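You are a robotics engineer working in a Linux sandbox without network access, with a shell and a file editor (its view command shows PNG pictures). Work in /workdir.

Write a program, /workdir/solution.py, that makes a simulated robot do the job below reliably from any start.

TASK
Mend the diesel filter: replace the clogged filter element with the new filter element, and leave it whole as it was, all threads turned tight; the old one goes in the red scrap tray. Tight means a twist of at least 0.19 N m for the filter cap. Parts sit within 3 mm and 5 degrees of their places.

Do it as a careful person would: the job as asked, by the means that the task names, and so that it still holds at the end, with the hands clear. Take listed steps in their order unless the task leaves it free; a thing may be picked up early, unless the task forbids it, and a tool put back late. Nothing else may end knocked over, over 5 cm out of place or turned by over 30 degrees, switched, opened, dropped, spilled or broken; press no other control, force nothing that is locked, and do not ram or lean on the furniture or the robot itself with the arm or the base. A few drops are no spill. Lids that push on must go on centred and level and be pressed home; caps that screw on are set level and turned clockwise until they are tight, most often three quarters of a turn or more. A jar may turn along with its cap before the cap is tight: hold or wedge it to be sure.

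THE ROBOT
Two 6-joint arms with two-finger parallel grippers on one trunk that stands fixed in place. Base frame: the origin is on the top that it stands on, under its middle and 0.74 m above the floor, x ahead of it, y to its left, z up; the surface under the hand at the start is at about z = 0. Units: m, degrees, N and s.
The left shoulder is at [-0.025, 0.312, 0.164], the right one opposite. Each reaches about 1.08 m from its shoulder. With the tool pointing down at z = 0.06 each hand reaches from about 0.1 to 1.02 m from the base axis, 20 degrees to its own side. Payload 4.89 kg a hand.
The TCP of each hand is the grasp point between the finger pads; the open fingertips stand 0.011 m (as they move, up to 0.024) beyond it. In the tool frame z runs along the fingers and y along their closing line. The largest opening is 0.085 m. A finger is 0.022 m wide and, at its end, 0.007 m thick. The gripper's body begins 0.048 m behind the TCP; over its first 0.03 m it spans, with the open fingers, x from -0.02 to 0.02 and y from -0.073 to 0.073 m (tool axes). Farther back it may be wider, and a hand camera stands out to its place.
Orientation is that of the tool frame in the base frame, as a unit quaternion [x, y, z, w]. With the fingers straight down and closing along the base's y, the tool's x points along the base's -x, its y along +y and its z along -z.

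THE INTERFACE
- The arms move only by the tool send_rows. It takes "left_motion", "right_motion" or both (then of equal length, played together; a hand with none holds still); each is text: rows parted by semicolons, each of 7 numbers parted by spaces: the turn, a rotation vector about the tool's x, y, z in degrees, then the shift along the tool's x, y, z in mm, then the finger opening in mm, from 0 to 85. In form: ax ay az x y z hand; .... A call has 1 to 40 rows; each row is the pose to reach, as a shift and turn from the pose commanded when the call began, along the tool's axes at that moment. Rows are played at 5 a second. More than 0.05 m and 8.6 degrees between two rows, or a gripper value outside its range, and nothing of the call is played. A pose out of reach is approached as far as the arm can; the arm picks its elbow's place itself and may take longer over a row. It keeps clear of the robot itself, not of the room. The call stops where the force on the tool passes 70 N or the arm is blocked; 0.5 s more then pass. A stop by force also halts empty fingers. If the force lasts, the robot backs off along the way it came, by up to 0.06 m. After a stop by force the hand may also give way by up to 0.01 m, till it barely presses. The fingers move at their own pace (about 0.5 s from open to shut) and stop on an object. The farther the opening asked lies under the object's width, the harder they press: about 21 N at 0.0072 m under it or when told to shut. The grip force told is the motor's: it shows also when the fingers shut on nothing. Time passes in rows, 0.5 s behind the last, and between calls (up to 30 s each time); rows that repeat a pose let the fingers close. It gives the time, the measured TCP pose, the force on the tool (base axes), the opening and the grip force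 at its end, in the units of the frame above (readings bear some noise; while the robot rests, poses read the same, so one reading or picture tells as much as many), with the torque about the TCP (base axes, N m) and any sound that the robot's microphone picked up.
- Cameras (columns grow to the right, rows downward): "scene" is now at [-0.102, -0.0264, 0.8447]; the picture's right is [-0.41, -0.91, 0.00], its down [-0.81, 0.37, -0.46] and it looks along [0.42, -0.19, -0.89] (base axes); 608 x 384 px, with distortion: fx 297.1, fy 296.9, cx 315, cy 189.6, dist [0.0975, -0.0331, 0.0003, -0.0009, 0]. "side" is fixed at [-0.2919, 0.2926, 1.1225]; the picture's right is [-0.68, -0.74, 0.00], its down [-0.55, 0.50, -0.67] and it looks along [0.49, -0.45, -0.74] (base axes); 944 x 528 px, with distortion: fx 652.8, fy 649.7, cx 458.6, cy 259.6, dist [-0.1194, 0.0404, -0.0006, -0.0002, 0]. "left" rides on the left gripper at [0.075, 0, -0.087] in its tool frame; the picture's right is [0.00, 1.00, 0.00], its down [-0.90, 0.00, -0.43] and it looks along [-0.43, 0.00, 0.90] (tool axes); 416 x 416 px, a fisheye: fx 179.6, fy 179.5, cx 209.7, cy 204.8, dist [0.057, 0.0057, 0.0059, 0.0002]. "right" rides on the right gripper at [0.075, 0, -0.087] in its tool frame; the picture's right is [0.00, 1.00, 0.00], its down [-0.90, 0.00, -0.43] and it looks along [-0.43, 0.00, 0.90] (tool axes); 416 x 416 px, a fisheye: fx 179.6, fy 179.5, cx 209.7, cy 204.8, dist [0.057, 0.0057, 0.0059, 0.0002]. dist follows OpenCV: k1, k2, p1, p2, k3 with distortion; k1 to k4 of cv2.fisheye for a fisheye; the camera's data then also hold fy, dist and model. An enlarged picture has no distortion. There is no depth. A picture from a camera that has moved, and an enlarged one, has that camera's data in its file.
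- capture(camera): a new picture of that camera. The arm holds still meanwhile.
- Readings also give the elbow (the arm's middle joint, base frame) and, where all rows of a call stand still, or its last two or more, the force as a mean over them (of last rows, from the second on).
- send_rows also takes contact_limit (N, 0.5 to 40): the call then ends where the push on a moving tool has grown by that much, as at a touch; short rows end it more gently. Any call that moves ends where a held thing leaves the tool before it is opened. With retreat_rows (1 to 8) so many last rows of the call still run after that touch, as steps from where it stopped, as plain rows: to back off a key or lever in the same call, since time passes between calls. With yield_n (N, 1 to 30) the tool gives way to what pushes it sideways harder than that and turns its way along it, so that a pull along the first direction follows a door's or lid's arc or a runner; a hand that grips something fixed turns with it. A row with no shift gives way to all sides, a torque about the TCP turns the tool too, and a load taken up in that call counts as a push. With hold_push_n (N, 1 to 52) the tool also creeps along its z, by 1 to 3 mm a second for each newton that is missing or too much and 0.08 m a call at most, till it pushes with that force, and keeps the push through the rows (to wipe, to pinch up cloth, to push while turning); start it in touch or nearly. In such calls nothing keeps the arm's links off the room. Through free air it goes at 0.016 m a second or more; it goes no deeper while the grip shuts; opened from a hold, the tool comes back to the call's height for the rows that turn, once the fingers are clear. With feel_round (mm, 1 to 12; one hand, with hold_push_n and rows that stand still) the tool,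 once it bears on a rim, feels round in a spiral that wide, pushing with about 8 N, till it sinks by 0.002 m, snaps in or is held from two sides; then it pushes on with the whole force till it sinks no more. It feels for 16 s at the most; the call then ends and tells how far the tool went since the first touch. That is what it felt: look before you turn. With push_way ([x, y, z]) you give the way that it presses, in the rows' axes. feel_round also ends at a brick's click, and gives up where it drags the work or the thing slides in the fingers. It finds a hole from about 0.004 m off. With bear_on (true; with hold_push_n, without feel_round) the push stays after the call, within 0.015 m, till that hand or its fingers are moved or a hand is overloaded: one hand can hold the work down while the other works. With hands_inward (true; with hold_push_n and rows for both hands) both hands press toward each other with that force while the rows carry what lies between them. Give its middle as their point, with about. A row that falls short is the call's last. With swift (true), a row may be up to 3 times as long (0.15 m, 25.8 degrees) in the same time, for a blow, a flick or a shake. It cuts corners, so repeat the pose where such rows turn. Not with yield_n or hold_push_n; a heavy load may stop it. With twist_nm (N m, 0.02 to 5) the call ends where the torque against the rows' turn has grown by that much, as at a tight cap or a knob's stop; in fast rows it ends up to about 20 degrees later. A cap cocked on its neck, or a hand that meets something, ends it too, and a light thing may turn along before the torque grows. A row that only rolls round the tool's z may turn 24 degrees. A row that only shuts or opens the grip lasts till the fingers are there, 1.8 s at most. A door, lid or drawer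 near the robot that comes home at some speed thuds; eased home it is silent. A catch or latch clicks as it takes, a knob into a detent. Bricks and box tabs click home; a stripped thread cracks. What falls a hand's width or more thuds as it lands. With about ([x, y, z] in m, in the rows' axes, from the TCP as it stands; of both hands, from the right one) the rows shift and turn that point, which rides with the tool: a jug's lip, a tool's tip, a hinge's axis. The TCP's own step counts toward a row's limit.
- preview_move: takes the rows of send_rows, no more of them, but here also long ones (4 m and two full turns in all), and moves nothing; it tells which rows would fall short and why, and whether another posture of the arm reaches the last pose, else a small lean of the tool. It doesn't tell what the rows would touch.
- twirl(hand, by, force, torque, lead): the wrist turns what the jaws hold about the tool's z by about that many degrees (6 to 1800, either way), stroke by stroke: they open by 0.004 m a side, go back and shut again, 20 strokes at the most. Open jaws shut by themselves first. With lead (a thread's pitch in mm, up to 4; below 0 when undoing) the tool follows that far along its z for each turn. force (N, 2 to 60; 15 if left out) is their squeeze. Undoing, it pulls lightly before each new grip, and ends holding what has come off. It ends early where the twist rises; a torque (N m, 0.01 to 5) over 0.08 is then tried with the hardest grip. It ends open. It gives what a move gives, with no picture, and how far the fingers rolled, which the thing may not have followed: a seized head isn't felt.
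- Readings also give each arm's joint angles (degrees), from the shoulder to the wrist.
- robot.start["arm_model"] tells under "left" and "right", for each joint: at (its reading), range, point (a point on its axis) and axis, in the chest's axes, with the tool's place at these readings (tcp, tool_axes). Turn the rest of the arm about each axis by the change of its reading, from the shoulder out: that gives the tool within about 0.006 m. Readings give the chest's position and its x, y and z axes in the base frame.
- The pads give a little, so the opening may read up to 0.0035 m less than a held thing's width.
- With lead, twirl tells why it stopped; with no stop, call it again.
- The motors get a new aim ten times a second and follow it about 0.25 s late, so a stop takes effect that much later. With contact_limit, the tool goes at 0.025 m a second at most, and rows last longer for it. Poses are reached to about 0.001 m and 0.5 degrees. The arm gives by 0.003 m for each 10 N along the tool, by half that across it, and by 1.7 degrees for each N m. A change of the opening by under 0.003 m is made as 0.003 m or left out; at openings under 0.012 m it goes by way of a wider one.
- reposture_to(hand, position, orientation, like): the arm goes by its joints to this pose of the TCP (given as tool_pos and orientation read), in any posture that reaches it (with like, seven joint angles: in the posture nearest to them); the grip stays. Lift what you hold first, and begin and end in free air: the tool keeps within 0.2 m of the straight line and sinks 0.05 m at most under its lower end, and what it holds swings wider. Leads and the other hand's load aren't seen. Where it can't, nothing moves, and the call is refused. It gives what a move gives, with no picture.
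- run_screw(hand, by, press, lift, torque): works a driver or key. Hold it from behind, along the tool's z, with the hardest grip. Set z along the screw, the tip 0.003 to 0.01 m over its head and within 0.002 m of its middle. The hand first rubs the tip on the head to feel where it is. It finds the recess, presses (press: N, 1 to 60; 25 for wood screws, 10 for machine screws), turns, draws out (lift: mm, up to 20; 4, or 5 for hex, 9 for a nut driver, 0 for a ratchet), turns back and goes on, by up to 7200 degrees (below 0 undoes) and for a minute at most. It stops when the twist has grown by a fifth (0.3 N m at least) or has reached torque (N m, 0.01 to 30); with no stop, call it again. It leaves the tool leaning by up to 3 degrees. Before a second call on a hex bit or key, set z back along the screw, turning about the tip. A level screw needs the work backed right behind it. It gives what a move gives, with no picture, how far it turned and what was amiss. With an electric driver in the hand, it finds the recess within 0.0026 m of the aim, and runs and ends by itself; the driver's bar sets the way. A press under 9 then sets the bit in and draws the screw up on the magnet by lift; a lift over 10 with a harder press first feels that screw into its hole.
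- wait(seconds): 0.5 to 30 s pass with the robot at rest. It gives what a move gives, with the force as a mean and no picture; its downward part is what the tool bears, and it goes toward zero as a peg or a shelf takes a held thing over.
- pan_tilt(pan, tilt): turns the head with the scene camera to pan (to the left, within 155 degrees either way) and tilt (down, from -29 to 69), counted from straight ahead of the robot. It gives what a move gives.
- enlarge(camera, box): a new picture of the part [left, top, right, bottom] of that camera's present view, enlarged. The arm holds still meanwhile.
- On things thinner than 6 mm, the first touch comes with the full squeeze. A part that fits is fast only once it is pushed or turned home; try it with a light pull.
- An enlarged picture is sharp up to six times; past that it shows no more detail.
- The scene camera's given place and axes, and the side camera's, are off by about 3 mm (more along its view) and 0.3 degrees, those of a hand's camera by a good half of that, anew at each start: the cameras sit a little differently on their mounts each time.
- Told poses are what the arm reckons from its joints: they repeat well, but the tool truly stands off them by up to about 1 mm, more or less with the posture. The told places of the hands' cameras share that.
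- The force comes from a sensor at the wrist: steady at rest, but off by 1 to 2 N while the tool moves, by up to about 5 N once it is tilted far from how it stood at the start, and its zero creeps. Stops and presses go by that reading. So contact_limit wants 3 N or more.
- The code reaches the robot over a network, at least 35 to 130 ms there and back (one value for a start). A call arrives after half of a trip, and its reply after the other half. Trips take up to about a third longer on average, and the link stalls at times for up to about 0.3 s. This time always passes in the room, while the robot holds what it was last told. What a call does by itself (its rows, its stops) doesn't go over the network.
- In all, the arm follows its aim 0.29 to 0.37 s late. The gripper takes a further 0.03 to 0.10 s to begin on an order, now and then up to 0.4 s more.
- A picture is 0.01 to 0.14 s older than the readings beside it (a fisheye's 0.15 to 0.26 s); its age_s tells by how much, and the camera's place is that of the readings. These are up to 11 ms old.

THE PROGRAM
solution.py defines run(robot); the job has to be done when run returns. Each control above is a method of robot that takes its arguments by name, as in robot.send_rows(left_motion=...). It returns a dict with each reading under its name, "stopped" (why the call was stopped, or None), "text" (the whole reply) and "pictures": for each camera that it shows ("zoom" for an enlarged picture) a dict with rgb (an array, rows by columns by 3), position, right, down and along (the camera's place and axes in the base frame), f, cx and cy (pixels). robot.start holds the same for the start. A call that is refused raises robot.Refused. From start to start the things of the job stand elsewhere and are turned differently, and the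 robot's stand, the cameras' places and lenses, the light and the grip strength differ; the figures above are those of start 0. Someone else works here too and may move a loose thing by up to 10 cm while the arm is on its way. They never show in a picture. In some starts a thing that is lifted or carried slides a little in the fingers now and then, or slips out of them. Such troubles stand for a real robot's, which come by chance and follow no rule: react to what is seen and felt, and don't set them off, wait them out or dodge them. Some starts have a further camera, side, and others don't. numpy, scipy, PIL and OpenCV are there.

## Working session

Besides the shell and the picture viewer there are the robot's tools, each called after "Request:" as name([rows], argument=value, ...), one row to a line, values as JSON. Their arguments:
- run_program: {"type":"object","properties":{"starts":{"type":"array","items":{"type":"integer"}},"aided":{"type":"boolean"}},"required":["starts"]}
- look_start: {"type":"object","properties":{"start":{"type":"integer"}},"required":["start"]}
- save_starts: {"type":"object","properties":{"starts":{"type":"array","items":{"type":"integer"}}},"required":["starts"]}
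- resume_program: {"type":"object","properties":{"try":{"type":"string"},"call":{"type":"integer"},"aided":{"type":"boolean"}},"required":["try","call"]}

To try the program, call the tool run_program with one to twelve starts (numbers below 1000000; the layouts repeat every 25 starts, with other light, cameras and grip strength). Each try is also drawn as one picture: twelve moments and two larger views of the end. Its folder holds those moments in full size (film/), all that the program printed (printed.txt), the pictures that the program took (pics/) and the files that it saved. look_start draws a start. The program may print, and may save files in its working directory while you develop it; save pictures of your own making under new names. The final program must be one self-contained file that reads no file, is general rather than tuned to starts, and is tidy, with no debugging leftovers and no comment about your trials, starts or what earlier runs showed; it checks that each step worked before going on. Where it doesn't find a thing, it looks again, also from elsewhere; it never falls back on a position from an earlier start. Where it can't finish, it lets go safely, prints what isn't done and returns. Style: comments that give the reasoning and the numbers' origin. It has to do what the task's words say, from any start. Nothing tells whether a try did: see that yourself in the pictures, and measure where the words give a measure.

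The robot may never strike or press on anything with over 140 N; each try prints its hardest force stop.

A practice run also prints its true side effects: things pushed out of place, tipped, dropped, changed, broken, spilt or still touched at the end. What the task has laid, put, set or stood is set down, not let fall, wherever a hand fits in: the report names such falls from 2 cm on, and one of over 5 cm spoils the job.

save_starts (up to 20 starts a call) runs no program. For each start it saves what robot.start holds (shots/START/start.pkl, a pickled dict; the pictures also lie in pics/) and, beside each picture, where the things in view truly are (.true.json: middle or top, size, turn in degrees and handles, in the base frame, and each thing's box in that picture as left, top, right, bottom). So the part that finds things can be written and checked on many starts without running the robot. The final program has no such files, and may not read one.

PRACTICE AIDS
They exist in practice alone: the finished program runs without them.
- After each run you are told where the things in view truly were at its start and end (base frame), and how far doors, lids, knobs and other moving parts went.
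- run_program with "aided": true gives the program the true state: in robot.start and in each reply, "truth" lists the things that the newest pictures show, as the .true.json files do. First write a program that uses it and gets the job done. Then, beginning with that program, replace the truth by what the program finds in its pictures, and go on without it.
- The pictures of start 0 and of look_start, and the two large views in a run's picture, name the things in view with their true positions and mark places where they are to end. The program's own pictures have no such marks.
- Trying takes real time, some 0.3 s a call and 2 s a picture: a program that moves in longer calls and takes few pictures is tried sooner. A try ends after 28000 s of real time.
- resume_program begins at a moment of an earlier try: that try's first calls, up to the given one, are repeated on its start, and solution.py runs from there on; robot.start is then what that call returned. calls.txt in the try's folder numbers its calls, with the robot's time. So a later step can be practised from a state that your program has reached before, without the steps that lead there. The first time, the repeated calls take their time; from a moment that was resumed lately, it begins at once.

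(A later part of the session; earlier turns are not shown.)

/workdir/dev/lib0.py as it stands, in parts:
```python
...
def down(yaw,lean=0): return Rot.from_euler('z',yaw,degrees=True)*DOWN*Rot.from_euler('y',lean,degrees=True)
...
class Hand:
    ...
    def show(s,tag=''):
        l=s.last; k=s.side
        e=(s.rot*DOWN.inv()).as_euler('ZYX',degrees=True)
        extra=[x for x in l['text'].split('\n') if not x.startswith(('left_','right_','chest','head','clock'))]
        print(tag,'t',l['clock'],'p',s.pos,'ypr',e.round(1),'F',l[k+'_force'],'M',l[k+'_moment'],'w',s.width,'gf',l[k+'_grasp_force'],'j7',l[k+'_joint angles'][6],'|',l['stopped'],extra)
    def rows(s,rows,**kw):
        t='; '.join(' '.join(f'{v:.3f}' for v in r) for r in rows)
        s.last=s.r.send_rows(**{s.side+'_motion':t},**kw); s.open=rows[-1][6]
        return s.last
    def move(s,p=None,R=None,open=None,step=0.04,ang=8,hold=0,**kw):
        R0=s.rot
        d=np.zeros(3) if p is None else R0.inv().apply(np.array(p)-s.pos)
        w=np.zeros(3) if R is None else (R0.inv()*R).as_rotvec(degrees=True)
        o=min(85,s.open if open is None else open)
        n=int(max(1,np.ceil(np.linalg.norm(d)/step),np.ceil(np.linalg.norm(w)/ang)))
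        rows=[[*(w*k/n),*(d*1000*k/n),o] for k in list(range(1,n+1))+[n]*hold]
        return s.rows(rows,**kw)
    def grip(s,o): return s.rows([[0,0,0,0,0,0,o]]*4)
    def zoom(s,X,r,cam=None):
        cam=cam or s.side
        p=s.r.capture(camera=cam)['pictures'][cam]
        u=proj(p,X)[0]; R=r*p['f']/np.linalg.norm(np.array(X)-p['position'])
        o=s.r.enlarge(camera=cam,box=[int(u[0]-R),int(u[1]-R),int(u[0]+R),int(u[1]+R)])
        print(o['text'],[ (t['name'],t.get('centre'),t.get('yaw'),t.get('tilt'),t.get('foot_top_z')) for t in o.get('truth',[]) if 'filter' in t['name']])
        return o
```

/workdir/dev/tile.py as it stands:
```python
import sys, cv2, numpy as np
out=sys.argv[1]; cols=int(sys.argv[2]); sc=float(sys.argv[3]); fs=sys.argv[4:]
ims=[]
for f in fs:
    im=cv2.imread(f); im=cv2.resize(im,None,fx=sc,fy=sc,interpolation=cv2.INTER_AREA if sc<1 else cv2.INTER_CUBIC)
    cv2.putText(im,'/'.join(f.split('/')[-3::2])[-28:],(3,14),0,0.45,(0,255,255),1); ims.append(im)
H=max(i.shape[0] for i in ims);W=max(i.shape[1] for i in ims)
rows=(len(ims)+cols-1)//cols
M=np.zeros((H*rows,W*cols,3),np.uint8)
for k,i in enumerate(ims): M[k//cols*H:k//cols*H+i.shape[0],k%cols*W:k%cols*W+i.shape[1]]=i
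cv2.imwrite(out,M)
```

Request:
run_program(starts=[1], aided=true)

```text
start 1: the program ran to its end; ended at 54 s after 50 calls; force stops 0; side effects: df cap is still touched; picture: runs/003_start1/film.png
truly, at the start (base frame, m): new filter element middle [0.249, 0.074, 0.043], turned -17.0 degrees; filter cap middle [0.31, -0.08, 0.111], turned -90.0 degrees; red scrap tray top [0.424, -0.291, 0.004], turned -100.0 degrees; leaflet middle [0.617, -0.003, 0.133], turned -88.0 degrees; scrap tray middle [0.424, -0.291, 0.013], turned -100.0 degrees; sealed diesel additive bottle middle [0.7, -0.58, 0.11], turned -70.0 degrees; silicone can middle [0.88, -0.45, 0.108], turned 69.0 degrees
truly, at the end (base frame, m): new filter element middle [0.249, 0.074, 0.043], turned -17.0 degrees; filter cap middle [0.31, -0.08, 0.113], turned -150.0 degrees; red scrap tray top [0.424, -0.291, 0.004], turned -100.0 degrees; scrap tray middle [0.424, -0.291, 0.013], turned -100.0 degrees; leaflet middle [0.617, -0.003, 0.133], turned -88.0 degrees

12 t 45.0 p [ 0.3103 -0.0801  0.1212] ypr [-35.9   0.   -0.3] F [0.3, 1.1, 3.4] M [-0.09, 0.0, -0.04] w 0.0616 gf 30.4 j7 13.5 | None ["left joints allow a turn about the tool's z of: [180.0, -160.0]"]
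13 t 46.2 p [ 0.3103 -0.08    0.1214] ypr [-17.8  -0.1  -0.3] F [0.0, 2.1, 5.7] M [-0.33, 0.07, -0.03] w 0.0616 gf 30.1 j7 31.6 | None ["left joints allow a turn about the tool's z of: [200.0, -140.0]"]
14 t 47.2 p [ 0.3102 -0.0799  0.1214] ypr [ 0.   0.  -0.2] F [-0.5, 1.4, 5.1] M [-0.27, 0.0, -0.04] w 0.0616 gf 30.1 j7 49.5 | None ["left joints allow a turn about the tool's z of: [220.0, -120.0]"]
15 t 48.3 p [ 0.3102 -0.0799  0.1215] ypr [18.1  0.1 -0.3] F [-0.6, 1.1, 6.4] M [0.03, -0.03, -0.05] w 0.0616 gf 30.1 j7 67.6 | None ["left joints allow a turn about the tool's z of: [240.0, -100.0]"]
16 t 49.3 p [ 0.3102 -0.0798  0.1216] ypr [36.1 -0.  -0.3] F [-0.5, 1.5, 6.2] M [-0.07, 0.01, -0.03] w 0.0616 gf 30.8 j7 85.6 | None ["left joints allow a turn about the tool's z of: [260.0, -90.0]"]
17 t 50.4 p [ 0.3101 -0.0797  0.1218] ypr [54.   0.  -0.3] F [-0.9, 1.2, 6.2] M [-0.02, -0.02, -0.04] w 0.0616 gf 30.4 j7 103.6 | None ["left joints allow a turn about the tool's z of: [270.0, -70.0]"]
18 t 51.5 p [ 0.31   -0.0797  0.1219] ypr [72.  -0.1 -0.3] F [-0.9, 0.7, 5.6] M [0.02, -0.03, -0.06] w 0.0616 gf 30.1 j7 121.6 | None ["left joints allow a turn about the tool's z of: [290.0, -50.0]"]
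19 t 52.5 p [ 0.3099 -0.0795  0.1222] ypr [89.9 -0.  -0.3] F [-0.7, 0.8, 6.1] M [0.01, 0.03, -0.04] w 0.0616 gf 30.0 j7 139.6 | None ["left joints allow a turn about the tool's z of: [310.0, -30.0]"]
1.88 times; it has an f, cx and cy of its own [('new filter element', [0.249, 0.074, 0.043], -17.0, 0, [0.0, 0.085]), ('filter cap', [0.31, -0.08, 0.113], -150.0, 0, [0.079, 0.146])]
pull t 54.2 p [ 0.3099 -0.0795  0.1222] ypr [89.9 -0.  -0.3] F [-0.4, 0.4, -0.3] M [-0.08, -0.04, 0.03] w 0.0616 gf 30.2 j7 139.6 | stopped in row 5 (left hand): the force on the tool changed by as much as was asked; the commanded pose now lies on the row's line, as far along as the tool got ["left joints allow a turn about the tool's z of: [310.0, -30.0]", "stopped in row 5 (left hand): the force on the tool changed by as much as was asked; the commanded pose now lies on the row's line, as far along as the tool got"]
3.95 times; it has an f, cx and cy of its own [('new filter element', [0.249, 0.074, 0.043], -17.0, 0, [0.0, 0.085]), ('filter cap', [0.31, -0.08, 0.113], -150.0, 0, [0.079, 0.146])]
```

```bash
cd /workdir; sed 's/\["[a-z]* joints allow[^"]*"\]//' runs/003_start1/printed.txt | head -60 | cut -c1-220; ls runs/003_start1/pics/*.png | xargs -n1 basename | tr '\n' ' '
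```

```text
clock: 1.1
left_tool_pos: [0.5574, 0.065, 0.3499]
left_orientation: [0.0, 1.0, 0.0, 0.0]
left_force: [0.0, 0.1, 0.1]
left_moment: [-0.02, 0.0, 0.0]
left_gripper_width: 0.0851
left_grasp_force: 0.0
left_joint angles: [22.9, 14.3, 0.0, 73.4, 87.6, 90.0, 22.9]
left_elbow: [0.1542, 0.3731, 0.576]
right_tool_pos: [0.5188, -0.4002, 0.3725]
right_orientation: [0.0, 1.0, -0.001, 0.001]
right_force: [0.2, 0.0, -0.6]
right_moment: [0.0, 0.03, 0.0]
right_gripper_width: 0.0851
right_grasp_force: 0.0
right_joint angles: [-14.5, -7.0, 0.0, 92.9, 85.9, 90.1, -14.5]
right_elbow: [0.0111, -0.4001, 0.586]
right joints allow a turn about the tool's z of: [190.0, -160.0]
chest position: [0.0001, -0.0001, 0.164]
chest axes: [[1.0, 0.0, 0.0], [0.0, 1.0, 0.0], [0.0, 0.0, 1.0]]
head pan, tilt: [-14.7, 62.0] []
 t 3.3 p [ 0.4505 -0.6458  0.4   ] ypr [-20.   -0.   -0.2] F [0.2, 0.1, 0.0] M [-0.03, 0.03, -0.01] w 0.0851 gf 0.0 j7 -27.3 | None 
[-47.3, -7.8, 0.0, 89.4, 81.8, 90.1, -27.3]
 t 6.0 p [ 0.2857 -0.8089  0.3996] ypr [-49.7   0.4   0.1] F [0.4, -0.2, 0.6] M [0.01, 0.06, 0.0] w 0.0851 gf 0.0 j7 -27.4 | None 
[-77.1, -7.7, 0.0, 89.3, 81.2, 90.1, -27.4]
 t 7.9 p [ 0.0587 -0.8695  0.4   ] ypr [-80.3  -0.3   0.2] F [-0.1, -0.2, 0.1] M [0.02, 0.01, 0.0] w 0.0851 gf 0.0 j7 -27.3 | None 
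[-107.7, -8.1, 0.0, 89.8, 81.8, 89.6, -27.3]
 t 10.6 p [-0.164  -0.8099  0.3998] ypr [-109.8   -0.3   -0.2] F [0.5, 0.0, 0.2] M [-0.02, 0.08, 0.0] w 0.0851 gf 0.0 j7 -27.3 | None 
[-137.2, -8.1, 0.0, 89.8, 81.9, 90.1, -27.3]
 t 12.0 p [-0.2851 -0.7089  0.4002] ypr [-130.4    0.2    0.2] F [0.4, -0.7, 0.0] M [0.1, 0.07, 0.0] w 0.0851 gf 0.0 j7 -27.0 | None 
[-157.4, -7.7, 0.0, 89.2, 81.3, 89.9, -27.0]
 t 15.2 p [ 0.3093 -0.0801  0.3796] ypr [-0.  -0.1  0.1] F [-0.1, 0.3, 0.0] M [-0.04, -0.01, 0.02] w 0.0851 gf 0.1 j7 49.7 | None 
3.80 times; it has an f, cx and cy of its own [('new filter element', [0.249, 0.074, 0.043], -17.0, 0, [0.0, 0.085]), ('filter cap', [0.31, -0.08, 0.111], -90.0, 0, [0.077, 0.144])]
 t 17.1 p [ 0.3103 -0.0805  0.1996] ypr [0. 0. 0.] F [0.0, 0.3, 0.7] M [-0.04, 0.0, 0.02] w 0.0851 gf 0.0 j7 49.6 | None 
2.45 times; it has an f, cx and cy of its own [('new filter element', [0.249, 0.074, 0.043], -17.0, 0, [0.0, 0.085]), ('filter cap', [0.31, -0.08, 0.111], -90.0, 0, [0.077, 0.144])]
 t 20.3 p [ 0.3099 -0.0799  0.2005] ypr [-90.2  -0.1  -0.1] F [-0.1, 0.1, 0.4] M [-0.02, -0.02, 0.01] w 0.0851 gf 0.0 j7 -40.6 | None 
 t 23.3 p [ 0.3098 -0.08    0.2001] ypr [-179.7   -0.2   -0.2] F [0.4, 0.2, 0.2] M [-0.04, 0.04, 0.0] w 0.0851 gf 0.1 j7 -130.1 | None 
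2.45 times; it has an f, cx and cy of its own [('new filter element', [0.249, 0.074, 0.043], -17.0, 0, [0.0, 0.085]), ('filter cap', [0.31, -0.08, 0.111], -90.0, 0, [0.077, 0.144])]
 t 24.9 p [ 0.3104 -0.0802  0.2004] ypr [149.7   0.2   0.2] F [-0.1, 0.1, 0.5] M [-0.04, -0.03, 0.0] w 0.0851 gf 0.2 j7 -160.7 | None 
 t 27.8 p [ 0.3097 -0.0796  0.1196] ypr [149.7   0.1   0.2] F [-0.3, 0.5, 0.2] M [-0.08, -0.04, 0.02] w 0.0851 gf 0.0 j7 -160.7 | None 
 t 29.4 p [ 0.3097 -0.0797  0.1196] ypr [149.8   0.   -0.4] F [0.0, 0.2, 0.1] M [-0.04, 0.0, 0.02] w 0.0704 gf 0.0 j7 -160.5 | None 
 t 31.1 p [ 0.3096 -0.0798  0.12  ] ypr [149.9  -0.1  -0.2] F [0.5, 0.6, 0.3] M [-0.09, 0.05, -0.26] w 0.0616 gf 30.0 j7 -160.4 | None 
1.84 times; it has an f, cx and cy of its own [('new filter element', [0.249, 0.074, 0.043], -17.0, 0, [0.0, 0.085]), ('filter cap', [0.31, -0.08, 0.111], -90.0, 0, [0.077, 0.144])]
0 t 32.3 p [ 0.3096 -0.0799  0.12  ] ypr [152.5  -0.1  -0.2] F [0.0, 0.4, 0.1] M [-0.08, -0.03, -0.33] w 0.0616 gf 30.6 j7 -157.9 | None 
1 t 33.4 p [ 0.3096 -0.0799  0.12  ] ypr [155.3  -0.   -0.2] F [0.3, 0.6, 0.8] M [-0.08, 0.02, -0.35] w 0.0616 gf 29.7 j7 -155.0 | None 
2 t 34.4 p [ 0.3096 -0.0799  0.12  ] ypr [158.5  -0.   -0.2] F [0.1, 0.7, 0.5] M [-0.11, -0.02, -0.32] w 0.0616 gf 30.0 j7 -151.9 | None 
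3 t 35.5 p [ 0.3096 -0.0799  0.12  ] ypr [161.7  -0.   -0.2] F [0.5, 0.4, 0.3] M [-0.06, 0.04, -0.25] w 0.0616 gf 30.9 j7 -148.6 | None 
4 t 36.5 p [ 0.3097 -0.08    0.1202] ypr [-179.9    0.    -0.2] F [-0.2, 0.4, 0.4] M [-0.08, -0.04, -0.02] w 0.0616 gf 30.8 j7 -130.2 | None 
5 t 37.6 p [ 0.3097 -0.0801  0.1203] ypr [-162.1    0.    -0.2] F [-0.4, 1.3, 3.1] M [-0.13, 0.0, -0.04] w 0.0616 gf 30.3 j7 -112.4 | None 
6 t 38.6 p [ 0.3097 -0.0801  0.1204] ypr [-143.8    0.1   -0.2] F [0.5, 0.5, 2.9] M [0.04, 0.29, -0.04] w 0.0616 gf 30.3 j7 -94.1 | None 
7 t 39.7 p [ 0.3098 -0.0802  0.1205] ypr [-125.9    0.1   -0.2] F [-0.7, -3.1, 2.9] M [0.05, 0.18, -0.03] w 0.0616 gf 29.5 j7 -76.3 | None 
8 t 40.8 p [ 0.3099 -0.0802  0.1207] ypr [-108.    -0.    -0.2] F [0.0, -2.9, 2.6] M [0.07, 0.27, -0.04] w 0.0616 gf 30.0 j7 -58.4 | None 
9 t 41.8 p [ 0.3101 -0.0802  0.1209] ypr [-89.8   0.   -0.2] F [-0.1, -2.9, 2.8] M [0.06, 0.26, -0.03] w 0.0616 gf 29.9 j7 -40.3 | None 
10 t 42.9 p [ 0.3102 -0.0802  0.121 ] ypr [-71.8  -0.   -0.3] F [0.2, -3.5, 3.0] M [0.09, 0.29, -0.04] w 0.0616 gf 29.7 j7 -22.4 | None 
11 t 43.9 p [ 0.3102 -0.0801  0.1211] ypr [-53.9  -0.   -0.3] F [0.1, 1.4, 3.6] M [-0.2, 0.15, -0.05] w 0.0616 gf 30.1 j7 -4.5 | None 
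12 t 45.0 p [ 0.3103 -0.0801  0.1212] ypr [-35.9   0.   -0.3] F [0.3, 1.1, 3.4] M [-0.09, 0.0, -0.04] w 0.0616 gf 30.4 j7 13.5 | None 
13 t 46.2 p [ 0.3103 -0.08    0.1214] ypr [-17.8  -0.1  -0.3] F [0.0, 2.1, 5.7] M [-0.33, 0.07, -0.03] w 0.0616 gf 30.1 j7 31.6 | None 
14 t 47.2 p [ 0.3102 -0.0799  0.1214] ypr [ 0.   0.  -0.2] F [-0.5, 1.4, 5.1] M [-0.27, 0.0, -0.04] w 0.0616 gf 30.1 j7 49.5 | None 
15 t 48.3 p [ 0.3102 -0.0799  0.1215] ypr [18.1  0.1 -0.3] F [-0.6, 1.1, 6.4] M [0.03, -0.03, -0.05] w 0.0616 gf 30.1 j7 67.6 | None 
16 t 49.3 p [ 0.3102 -0.0798  0.1216] ypr [36.1 -0.  -0.3] F [-0.5, 1.5, 6.2] M [-0.07, 0.01, -0.03] w 0.0616 gf 30.8 j7 85.6 | None 
000_left.png 000_right.png 000_scene.png 000_side.png 011_left.png 012_zoom.png 013_scene.png 014_right.png 016_left.png 017_zoom.png 021_left.png 022_zoom.png 028_left.png 029_zoom.png 054_left.png 055_zoom.png 057_side.png 058_zoom.png 
```

```bash
cd /workdir; P=runs/003_start1/pics; python3 dev/tile.py view/a.png 4 1 $P/011_left.png $P/012_zoom.png $P/014_right.png $P/016_left.png $P/017_zoom.png $P/022_zoom.png $P/028_left.png $P/029_zoom.png;  python3 dev/tile.py view/b.png 2 0.8 $P/013_scene.png $P/058_zoom.png
```

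```text
(no output)
```

View /workdir/view/a.png

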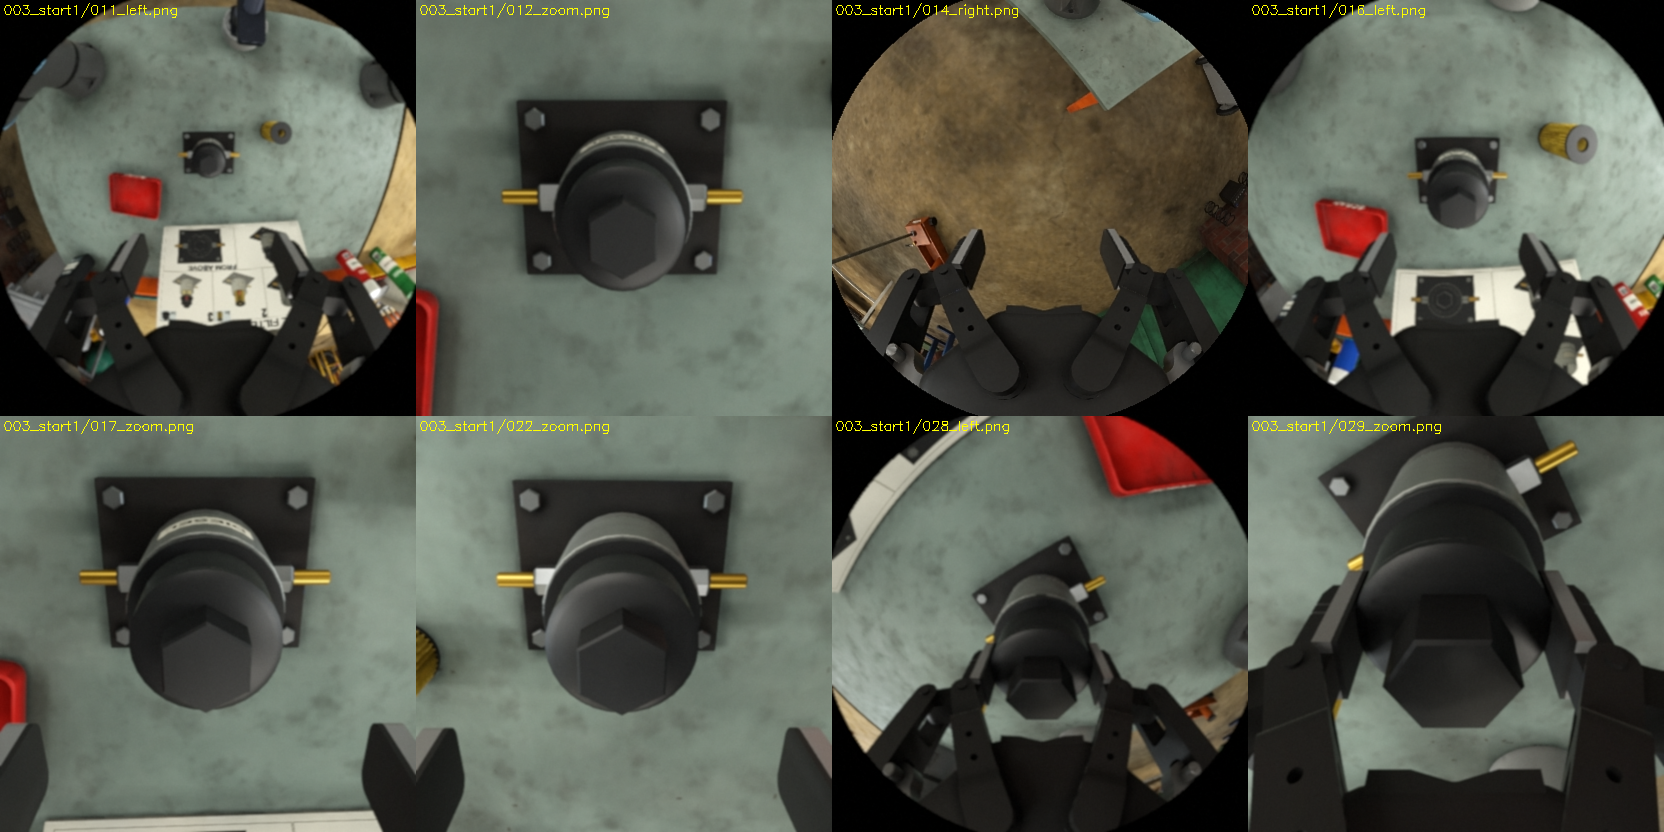

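View /workdir/view/b.png

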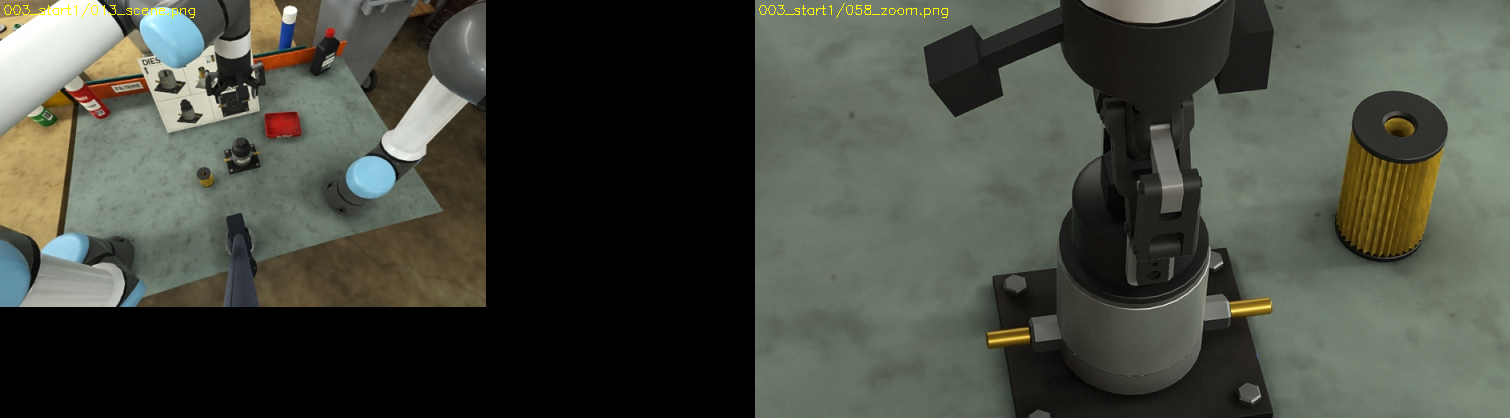

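```bash
cd /workdir; tail -8 runs/003_start1/calls.txt; sed -i "s/extra=\[x for x in l\['text'\].split('\\\\n') if not x.startswith(('left_','right_','chest','head','clock'))\]/extra=[x for x in l['text'].split('\\\\n') if not x.startswith(('left_','right_','chest','head','clock','left joints','right joints')) and x!=l['stopped']]/" dev/lib0.py; grep -n extra= dev/lib0.py
cat > dev/e2.py <<'E'
def run(robot):
    L=Hand(robot,'left'); c=np.array([0.31,-0.08,0.111])
    L.show()
    tot=300
    for st in range(4):
        L.grip(75)
        L.rows([[0,0,20*k,0,0,0,75] for k in range(1,16)]); L.show('back')
        L.grip(55)
        for k in range(10):
            L.rows([[0,0,-15*j,0,0,-3*15*j/360,55] for j in (1,2)]); tot+=30; L.show(tot)
            z=L.pos[2]
            L.rows([[0,0,0,0,0,-j,55] for j in (1,2,2,2)]); L.show('  pull')
            if L.pos[2]-z>0.0015: break
            L.rows([[0,0,0,0,0,j,55] for j in (1,2)])
        else: continue
        break
    L.zoom(c,0.1,'side')
    for k in range(6):
        L.move(L.pos+[0,0,0.01],contact_limit=8,step=0.003,hold=2); L.show('up')
    L.zoom(c+[0,0,0.03],0.12,'side')
    L.zoom(c+[0,0,0.03],0.12,'scene')
    L.zoom(L.pos,0.08)
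E
cat dev/lib0.py dev/e2.py > solution.py
```

```text
43 50.4 s send_rows
44 51.5 s send_rows
45 52.5 s send_rows
46 52.6 s capture
47 52.6 s enlarge
48 54.2 s send_rows
49 54.3 s capture
50 54.4 s enlarge
24:        extra=[x for x in l['text'].split('\n') if not x.startswith(('left_','right_','chest','head','clock','left joints','right joints')) and x!=l['stopped']]
```

Request:
resume_program(try="003_start1", call=56, aided=true)

```text
refused: call: 1 to 50 in that try
```

Request:
resume_program(try="003_start1", call=48, aided=true)

```text
start 1: the program ran to its end; ended at 179 s after 100 calls; force stops 0; side effects: df cap is still touched; picture: runs/004_start1/film.png
truly, at the start (base frame, m): new filter element middle [0.249, 0.074, 0.043], turned -17.0 degrees; filter cap middle [0.31, -0.08, 0.111], turned -90.0 degrees; red scrap tray top [0.424, -0.291, 0.004], turned -100.0 degrees; leaflet middle [0.617, -0.003, 0.133], turned -88.0 degrees; scrap tray middle [0.424, -0.291, 0.013], turned -100.0 degrees; sealed diesel additive bottle middle [0.7, -0.58, 0.11], turned -70.0 degrees; silicone can middle [0.88, -0.45, 0.108], turned 69.0 degrees
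truly, at the end (base frame, m): new filter element middle [0.249, 0.074, 0.043], turned -17.0 degrees; filter cap middle [0.31, -0.08, 0.18], turned -90.0 degrees; clogged filter element middle [0.31, -0.08, 0.073], turned -90.0 degrees; red scrap tray top [0.424, -0.291, 0.004], turned -100.0 degrees; scrap tray middle [0.424, -0.291, 0.013], turned -100.0 degrees; leaflet middle [0.617, -0.003, 0.133], turned -88.0 degrees
4] M [-0.06, -0.13, 0.05] w 0.0616 gf 30.8 j7 -40.5 | None []
1050 t 162.3 p [ 0.31   -0.0798  0.1274] ypr [-59.7   0.2   0. ] F [-0.6, 0.2, 0.2] M [-0.03, -0.06, 0.0] w 0.0616 gf 30.2 j7 -10.2 | None []
  pull t 163.8 p [ 0.31   -0.0798  0.1274] ypr [-59.7   0.2   0. ] F [-0.1, -0.4, -5.9] M [-0.02, -0.08, 0.05] w 0.0616 gf 30.1 j7 -10.2 | None []
1080 t 165.9 p [ 0.31   -0.0798  0.1276] ypr [-29.9   0.1  -0. ] F [0.0, -0.1, 0.4] M [0.01, 0.0, -0.02] w 0.0616 gf 30.1 j7 19.6 | None []
  pull t 167.4 p [ 0.3097 -0.0797  0.1292] ypr [-30.    0.1  -0. ] F [0.1, 0.2, -0.3] M [-0.06, 0.0, -0.01] w 0.0616 gf 29.9 j7 19.5 | None []
3.95 times; it has an f, cx and cy of its own [('new filter element', [0.249, 0.074, 0.043], -17.0, 0, [0.0, 0.085]), ('filter cap', [0.31, -0.08, 0.12], -90.0, 0, [0.086, 0.153]), ('clogged filter element', [0.31, -0.08, 0.073], -90.0, 0, [0.03, 0.115])]
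up t 169.4 p [ 0.3098 -0.0798  0.1393] ypr [-30.    0.1  -0. ] F [-0.1, 0.3, -0.4] M [-0.05, -0.01, 0.01] w 0.0616 gf 30.2 j7 19.5 | None []
up t 171.3 p [ 0.3098 -0.0796  0.1493] ypr [-30.    0.1  -0. ] F [0.0, 0.2, -0.6] M [-0.03, -0.03, 0.0] w 0.0616 gf 30.2 j7 19.5 | None []
up t 173.2 p [ 0.3104 -0.0796  0.159 ] ypr [-30.    0.1  -0. ] F [-0.3, 0.7, -0.4] M [-0.11, -0.06, -0.01] w 0.0616 gf 30.5 j7 19.5 | None []
up t 175.0 p [ 0.3102 -0.0795  0.1692] ypr [-30.    0.1  -0. ] F [-0.6, 0.1, -0.2] M [-0.04, -0.1, -0.01] w 0.0616 gf 30.4 j7 19.5 | None []
up t 176.9 p [ 0.3103 -0.0797  0.1789] ypr [-30.    0.1  -0. ] F [-0.4, 0.2, -0.6] M [-0.03, -0.09, -0.01] w 0.0616 gf 29.9 j7 19.5 | None []
up t 178.7 p [ 0.3105 -0.0797  0.1895] ypr [-30.    0.1  -0. ] F [0.3, 0.4, 0.0] M [-0.07, 0.03, 0.0] w 0.0616 gf 30.7 j7 19.5 | None []
3.21 times; it has an f, cx and cy of its own [('new filter element', [0.249, 0.074, 0.043], -17.0, 0, [0.0, 0.085]), ('filter cap', [0.31, -0.08, 0.18], -90.0, 0, [0.147, 0.214]), ('clogged filter element', [0.31, -0.08, 0.073], -90.0, 0, [0.03, 0.115])]
4.63 times; it has an f, cx and cy of its own [('new filter element', [0.249, 0.074, 0.043], -17.0, 0, [0.0, 0.085]), ('filter cap', [0.31, -0.08, 0.18], -90.0, 0, [0.147, 0.214]), ('clogged filter element', [0.31, -0.08, 0.073], -90.0, 0, [0.03, 0.115])]
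1.01 times; it has an f, cx and cy of its own [('new filter element', [0.249, 0.074, 0.043], -17.0, 0, [0.0, 0.085]), ('filter cap', [0.31, -0.08, 0.18], -90.0, 0, [0.147, 0.214]), ('clogged filter element', [0.31, -0.08, 0.073], -90.0, 0, [0.03, 0.115])]
```

```bash
cd /workdir; grep -v pull runs/004_start1/printed.txt | cut -c1-140 | head -32; P=runs/004_start1/pics; ls $P/*.png; python3 dev/tile.py view/b.png 2 0.9 $P/*zoom.png; tail -3 runs/004_start1/calls.txt
```

```text
 t 54.2 p [ 0.31   -0.0799  0.1221] ypr [89.8 -0.  -0.3] F [-0.4, 0.4, -0.3] M [-0.08, -0.04, 0.03] w 0.0616 gf 30.0 j7 139.6 | stopped in r
back t 59.5 p [ 0.3098 -0.0799  0.1216] ypr [149.7   0.3  -0.1] F [0.5, 0.6, 0.0] M [-0.08, 0.05, 0.02] w 0.0756 gf 0.1 j7 -160.6 | None []
330 t 62.3 p [ 0.3095 -0.08    0.123 ] ypr [-179.7    0.3   -0.1] F [-0.8, 0.1, 3.0] M [0.01, -0.03, -0.05] w 0.0616 gf 30.4 j7 -129.9 | Non
360 t 66.1 p [ 0.3096 -0.0801  0.1232] ypr [-149.9    0.4   -0.1] F [-0.5, 1.9, 3.4] M [-0.08, 0.07, -0.05] w 0.0616 gf 29.5 j7 -100.1 | Non
390 t 69.6 p [ 0.3099 -0.0802  0.1232] ypr [-119.9    0.1   -0.1] F [-1.3, -3.1, 2.5] M [0.17, -0.1, -0.04] w 0.0616 gf 30.1 j7 -70.2 | None
420 t 73.2 p [ 0.3101 -0.0802  0.1234] ypr [-89.7   0.1  -0.1] F [0.2, -2.6, 2.5] M [-0.02, 0.3, -0.04] w 0.0616 gf 30.1 j7 -40.1 | None []
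450 t 76.8 p [ 0.3102 -0.0802  0.1235] ypr [-60.1   0.1  -0.3] F [0.7, -0.2, 0.5] M [0.0, 0.19, -0.02] w 0.0616 gf 30.0 j7 -10.6 | None []
480 t 80.4 p [ 0.3103 -0.08    0.1237] ypr [-30.    0.   -0.4] F [-0.1, 0.4, 0.5] M [-0.27, 0.09, -0.02] w 0.0616 gf 29.5 j7 19.4 | None []
510 t 84.0 p [ 0.3102 -0.0799  0.1238] ypr [ 0.2 -0.2 -0.2] F [0.4, 0.6, 0.2] M [-0.07, 0.04, -0.04] w 0.0616 gf 29.6 j7 49.7 | None []
540 t 87.5 p [ 0.3101 -0.0798  0.124 ] ypr [30.2 -0.2 -0.2] F [-0.3, 0.7, 2.7] M [0.02, 0.05, -0.05] w 0.0616 gf 29.6 j7 79.8 | None []
570 t 91.1 p [ 0.31   -0.0798  0.1242] ypr [60.1 -0.1 -0.2] F [-0.5, 0.7, 0.6] M [-0.06, -0.03, -0.01] w 0.0616 gf 29.8 j7 109.8 | None []
600 t 94.7 p [ 0.3099 -0.0796  0.1246] ypr [90.2 -0.2 -0.2] F [-0.7, 0.1, 3.2] M [0.09, 0.02, -0.04] w 0.0616 gf 30.1 j7 139.9 | None []
back t 102.5 p [ 0.3099 -0.08    0.1239] ypr [149.7   0.    0. ] F [-0.2, 0.3, 0.1] M [-0.04, -0.05, 0.0] w 0.0756 gf 0.0 j7 -160.7 | None [
630 t 105.3 p [ 0.3098 -0.08    0.1246] ypr [-179.7    0.     0. ] F [-0.4, -0.2, 0.7] M [0.0, -0.05, -0.04] w 0.0619 gf 30.1 j7 -130.1 | No
660 t 108.8 p [ 0.3098 -0.08    0.1248] ypr [-150.    0.    0.] F [-0.3, 0.5, 0.5] M [-0.07, -0.05, 0.0] w 0.0619 gf 30.3 j7 -100.4 | None [
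690 t 112.4 p [ 0.3101 -0.0799  0.1248] ypr [-119.7    0.     0. ] F [-0.2, 0.4, 0.3] M [-0.04, -0.03, -0.03] w 0.0619 gf 30.3 j7 -70.2 | No
720 t 116.0 p [ 0.3102 -0.0799  0.125 ] ypr [-90.2   0.    0. ] F [-0.6, 0.4, 0.7] M [-0.03, -0.1, -0.01] w 0.0619 gf 30.1 j7 -40.5 | None [
750 t 119.6 p [ 0.3103 -0.0799  0.1252] ypr [-59.7   0.    0. ] F [-0.1, 0.4, 0.5] M [-0.03, -0.02, -0.05] w 0.0619 gf 30.4 j7 -10.2 | None 
780 t 123.2 p [ 0.3102 -0.0798  0.1253] ypr [-29.7   0.    0. ] F [0.2, 0.4, 0.4] M [-0.01, 0.01, -0.03] w 0.0619 gf 30.1 j7 19.9 | None []
810 t 126.8 p [ 0.3102 -0.0798  0.1256] ypr [0.1 0.  0. ] F [-0.4, 0.7, 0.2] M [-0.05, -0.05, -0.02] w 0.0619 gf 30.2 j7 49.6 | None []
840 t 130.3 p [ 0.3102 -0.0797  0.1258] ypr [30.1  0.   0. ] F [-0.1, 0.6, 0.3] M [-0.05, 0.0, 0.0] w 0.0619 gf 30.5 j7 79.7 | None []
870 t 133.9 p [ 0.3102 -0.0797  0.1259] ypr [60.1  0.   0. ] F [-0.3, 0.7, 0.4] M [-0.06, -0.02, -0.02] w 0.0619 gf 30.4 j7 109.6 | None []
900 t 137.5 p [ 0.3102 -0.0797  0.1261] ypr [90.1  0.   0. ] F [-0.8, 0.3, 0.4] M [-0.01, -0.09, -0.02] w 0.0619 gf 30.1 j7 139.6 | None []
back t 145.3 p [ 0.3102 -0.0799  0.1258] ypr [149.9   0.1  -0.1] F [-0.2, 0.3, 0.1] M [-0.04, -0.05, 0.0] w 0.0752 gf 0.1 j7 -160.5 | None [
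930 t 148.1 p [ 0.3103 -0.0799  0.1264] ypr [-179.9    0.1    0. ] F [-0.3, 0.4, 0.7] M [-0.05, -0.08, 0.0] w 0.0616 gf 30.6 j7 -130.3 | Non
960 t 151.6 p [ 0.31  -0.08   0.127] ypr [-149.9    0.1    0. ] F [-0.4, 0.4, 0.4] M [-0.05, -0.05, -0.04] w 0.0616 gf 29.7 j7 -100.3 | None
990 t 155.2 p [ 0.31   -0.08    0.1272] ypr [-120.1    0.1    0.1] F [-0.3, 0.6, 0.3] M [-0.09, -0.04, -0.04] w 0.0616 gf 30.5 j7 -70.5 | No
1020 t 158.8 p [ 0.31   -0.08    0.1274] ypr [-90.2   0.2  -0. ] F [-0.8, 0.4, 0.6] M [-0.03, -0.09, -0.01] w 0.0616 gf 30.0 j7 -40.5 | None
1050 t 162.3 p [ 0.31   -0.0798  0.1274] ypr [-59.7   0.2   0. ] F [-0.6, 0.2, 0.2] M [-0.03, -0.06, 0.0] w 0.0616 gf 30.2 j7 -10.2 | None [
1080 t 165.9 p [ 0.31   -0.0798  0.1276] ypr [-29.9   0.1  -0. ] F [0.0, -0.1, 0.4] M [0.01, 0.0, -0.02] w 0.0616 gf 30.1 j7 19.6 | None []
3.95 times; it has an f, cx and cy of its own [('new filter element', [0.249, 0.074, 0.043], -17.0, 0, [0.0, 0.085]), ('filter cap', [0.31, 
up t 169.4 p [ 0.3098 -0.0798  0.1393] ypr [-30.    0.1  -0. ] F [-0.1, 0.3, -0.4] M [-0.05, -0.01, 0.01] w 0.0616 gf 30.2 j7 19.5 | None []
runs/004_start1/pics/162_side.png
runs/004_start1/pics/163_zoom.png
runs/004_start1/pics/171_side.png
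runs/004_start1/pics/172_zoom.png
runs/004_start1/pics/173_scene.png
runs/004_start1/pics/174_zoom.png
runs/004_start1/pics/175_left.png
runs/004_start1/pics/176_zoom.png
146 179.0 s enlarge
147 179.1 s capture
148 179.2 s enlarge
```

View /workdir/view/b.png

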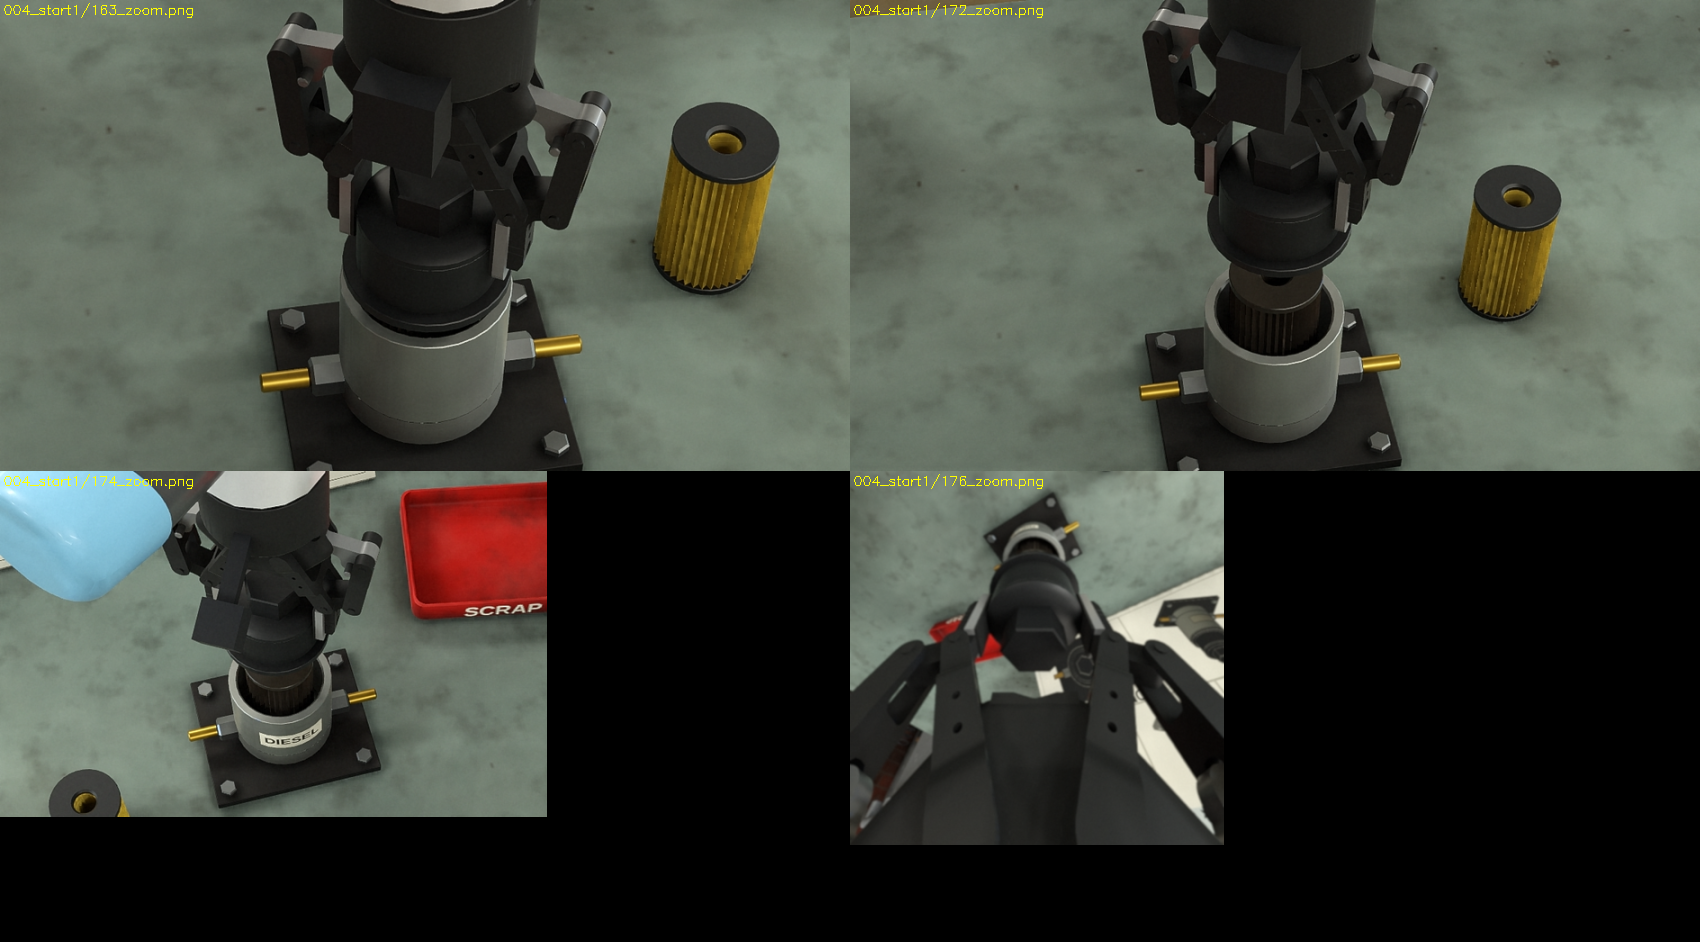

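```bash
cd /workdir; cat > dev/e3.py <<'E'
def run(robot):
    L=Hand(robot,'left'); c=np.array([0.31,-0.08,0.111]); e=np.array([0.249,0.074,0.043]); tr=np.array([0.424,-0.291,0.004])
    k=np.array([0.33,0.2,0.033])
    def at(p,z): return [p[0],p[1],z]
    L.move(at(k,0.19),down(0))
    L.move(at(k,0.055),down(0));L.show()
    L.move(at(k,0.035),down(0),step=0.002,contact_limit=4);L.show('capdown')
    L.grip(85); L.move(at(k,0.13),down(0)); L.zoom(k,0.06)
    L.move(at(k,0.2),down(0))
    L.move(at(c,0.2),down(0)); L.zoom(c,0.08); L.zoom(k,0.05,'side'); L.zoom(k,0.05,'scene')
    L.move(at(c,0.14),down(0),open=70)
    L.move(at(c,0.112),down(0),step=0.005,contact_limit=5);L.show()
    L.grip(40); L.show('grip'); L.zoom(L.pos,0.06)
    for j in range(8):
        L.rows([[0,0,0,0,0,-1,40],[0,0,0,0,0,-2,40]]); L.show('pull')
    L.move(at(c,0.2),down(0),step=0.005,contact_limit=20,hold=2);L.show(); L.zoom(L.pos,0.06)
    L.move(at(tr,0.2),down(0));L.show()
    L.zoom(c-[0,0,0.05],0.08,'side');L.zoom(c-[0,0,0.05],0.08,'scene')
    L.move(at(tr,0.1),down(0));L.show()
    L.move(at(tr,0.075),down(0),step=0.002,contact_limit=4);L.show('olddown')
    L.grip(75); L.move(at(tr,0.2),down(0)); L.zoom(tr,0.1)
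    L.move(at(c,0.2),down(0)); L.zoom(c,0.08)
    L.move(at(c+[0.075,0,0],0.13),down(0)); L.zoom(c-[0,0,0.04],0.06)
    L.move(at(c,0.16),down(0));
    L.move(at(e,0.16),down(0)); L.zoom(e,0.07)
    L.move(at(e,0.082),down(0),step=0.01);L.show()
    L.grip(40); L.show('grip'); L.zoom(L.pos,0.06)
    L.move(at(e,0.2),down(0));L.move(at(c,0.2),down(0));L.move(at(c,0.19),down(0),hold=2); L.zoom(L.pos,0.06)
    for j in range(4):
        L.move(at(c,0.1),down(0),step=0.003,contact_limit=6);L.show('ins')
    L.zoom(c-[0,0,0.05],0.08,'side')
    L.grip(70);L.move(at(c,0.2),down(0)); L.zoom(c,0.08)
E
cat dev/lib0.py dev/e3.py > solution.py
```

```text
(no output)
```

Request:
resume_program(try="004_start1", call=142, aided=true)

```text
start 1: the program ran to its end; ended at 245 s after 71 calls; force stops 0; side effects: none; picture: runs/005_start1/film.png
truly, at the start (base frame, m): new filter element middle [0.249, 0.074, 0.043], turned -17.0 degrees; filter cap middle [0.31, -0.08, 0.111], turned -90.0 degrees; red scrap tray top [0.424, -0.291, 0.004], turned -100.0 degrees; leaflet middle [0.617, -0.003, 0.133], turned -88.0 degrees; scrap tray middle [0.424, -0.291, 0.013], turned -100.0 degrees; sealed diesel additive bottle middle [0.7, -0.58, 0.11], turned -70.0 degrees; silicone can middle [0.88, -0.45, 0.108], turned 69.0 degrees
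truly, at the end (base frame, m): new filter element middle [0.31, -0.081, 0.073], turned -12.0 degrees; filter cap middle [0.33, 0.2, 0.034], turned -56.0 degrees; clogged filter element middle [0.424, -0.291, 0.047], turned -94.0 degrees; red scrap tray top [0.424, -0.291, 0.004], turned -100.0 degrees; scrap tray middle [0.424, -0.291, 0.013], turned -100.0 degrees; leaflet middle [0.617, -0.003, 0.133], turned -88.0 degrees
047], -94.0, 0, [0.004, 0.089])]
 t 225.7 p [0.2488 0.0741 0.0829] ypr [-0.5  0.   0.1] F [-0.5, 0.0, 0.8] M [-0.01, -0.08, 0.01] w 0.0749 gf 0.1 j7 41.2 | None []
grip t 227.3 p [0.2488 0.0741 0.0832] ypr [-0.5 -0.1  0.1] F [-1.2, 0.2, 1.2] M [0.0, -0.14, 0.01] w 0.0497 gf 33.0 j7 41.2 | None []
1.65 times; it has an f, cx and cy of its own [('new filter element', [0.249, 0.074, 0.043], -17.0, 0, [0.0, 0.085]), ('filter cap', [0.33, 0.2, 0.034], -56.0, 0, [0.0, 0.067]), ('clogged filter element', [0.424, -0.291, 0.047], -94.0, 0, [0.004, 0.089])]
1.65 times; it has an f, cx and cy of its own [('new filter element', [0.311, -0.079, 0.149], -12.0, 0, [0.107, 0.192]), ('filter cap', [0.33, 0.2, 0.034], -56.0, 0, [0.0, 0.067]), ('clogged filter element', [0.424, -0.291, 0.047], -94.0, 0, [0.004, 0.089])]
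ins t 238.1 p [ 0.3101 -0.0802  0.1135] ypr [ 0.1 -0.2 -0.2] F [-0.1, 0.7, 1.3] M [-0.09, -0.01, 0.01] w 0.0491 gf 31.9 j7 49.7 | stopped in row 29 (left hand): the force on the tool changed by as much as was asked; the commanded pose now lies on the row's line, as far along as the tool got []
ins t 239.2 p [ 0.3104 -0.0805  0.1135] ypr [-0.2  0.   0. ] F [-0.2, -0.2, 1.4] M [-0.01, -0.01, 0.01] w 0.0491 gf 31.7 j7 49.4 | stopped in row 3 (left hand): the force on the tool changed by as much as was asked; the commanded pose now lies on the row's line, as far along as the tool got []
ins t 240.4 p [ 0.3101 -0.0805  0.1135] ypr [-0.2  0.   0. ] F [0.0, 0.2, 1.6] M [-0.04, -0.01, 0.01] w 0.0491 gf 31.7 j7 49.4 | stopped in row 3 (left hand): the force on the tool changed by as much as was asked; the commanded pose now lies on the row's line, as far along as the tool got []
ins t 241.6 p [ 0.3098 -0.0805  0.1135] ypr [-0.2  0.   0. ] F [0.4, -0.1, 1.4] M [0.0, 0.01, 0.0] w 0.0491 gf 31.5 j7 49.4 | stopped in row 3 (left hand): the force on the tool changed by as much as was asked; the commanded pose now lies on the row's line, as far along as the tool got []
5.18 times; it has an f, cx and cy of its own [('new filter element', [0.31, -0.081, 0.073], -13.0, 0, [0.03, 0.115]), ('filter cap', [0.33, 0.2, 0.034], -56.0, 0, [0.0, 0.067]), ('clogged filter element', [0.424, -0.291, 0.047], -94.0, 0, [0.004, 0.089])]
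2.45 times; it has an f, cx and cy of its own [('new filter element', [0.31, -0.081, 0.073], -12.0, 0, [0.03, 0.115]), ('filter cap', [0.33, 0.2, 0.034], -56.0, 0, [0.0, 0.067]), ('clogged filter element', [0.424, -0.291, 0.047], -94.0, 0, [0.004, 0.089])]
```

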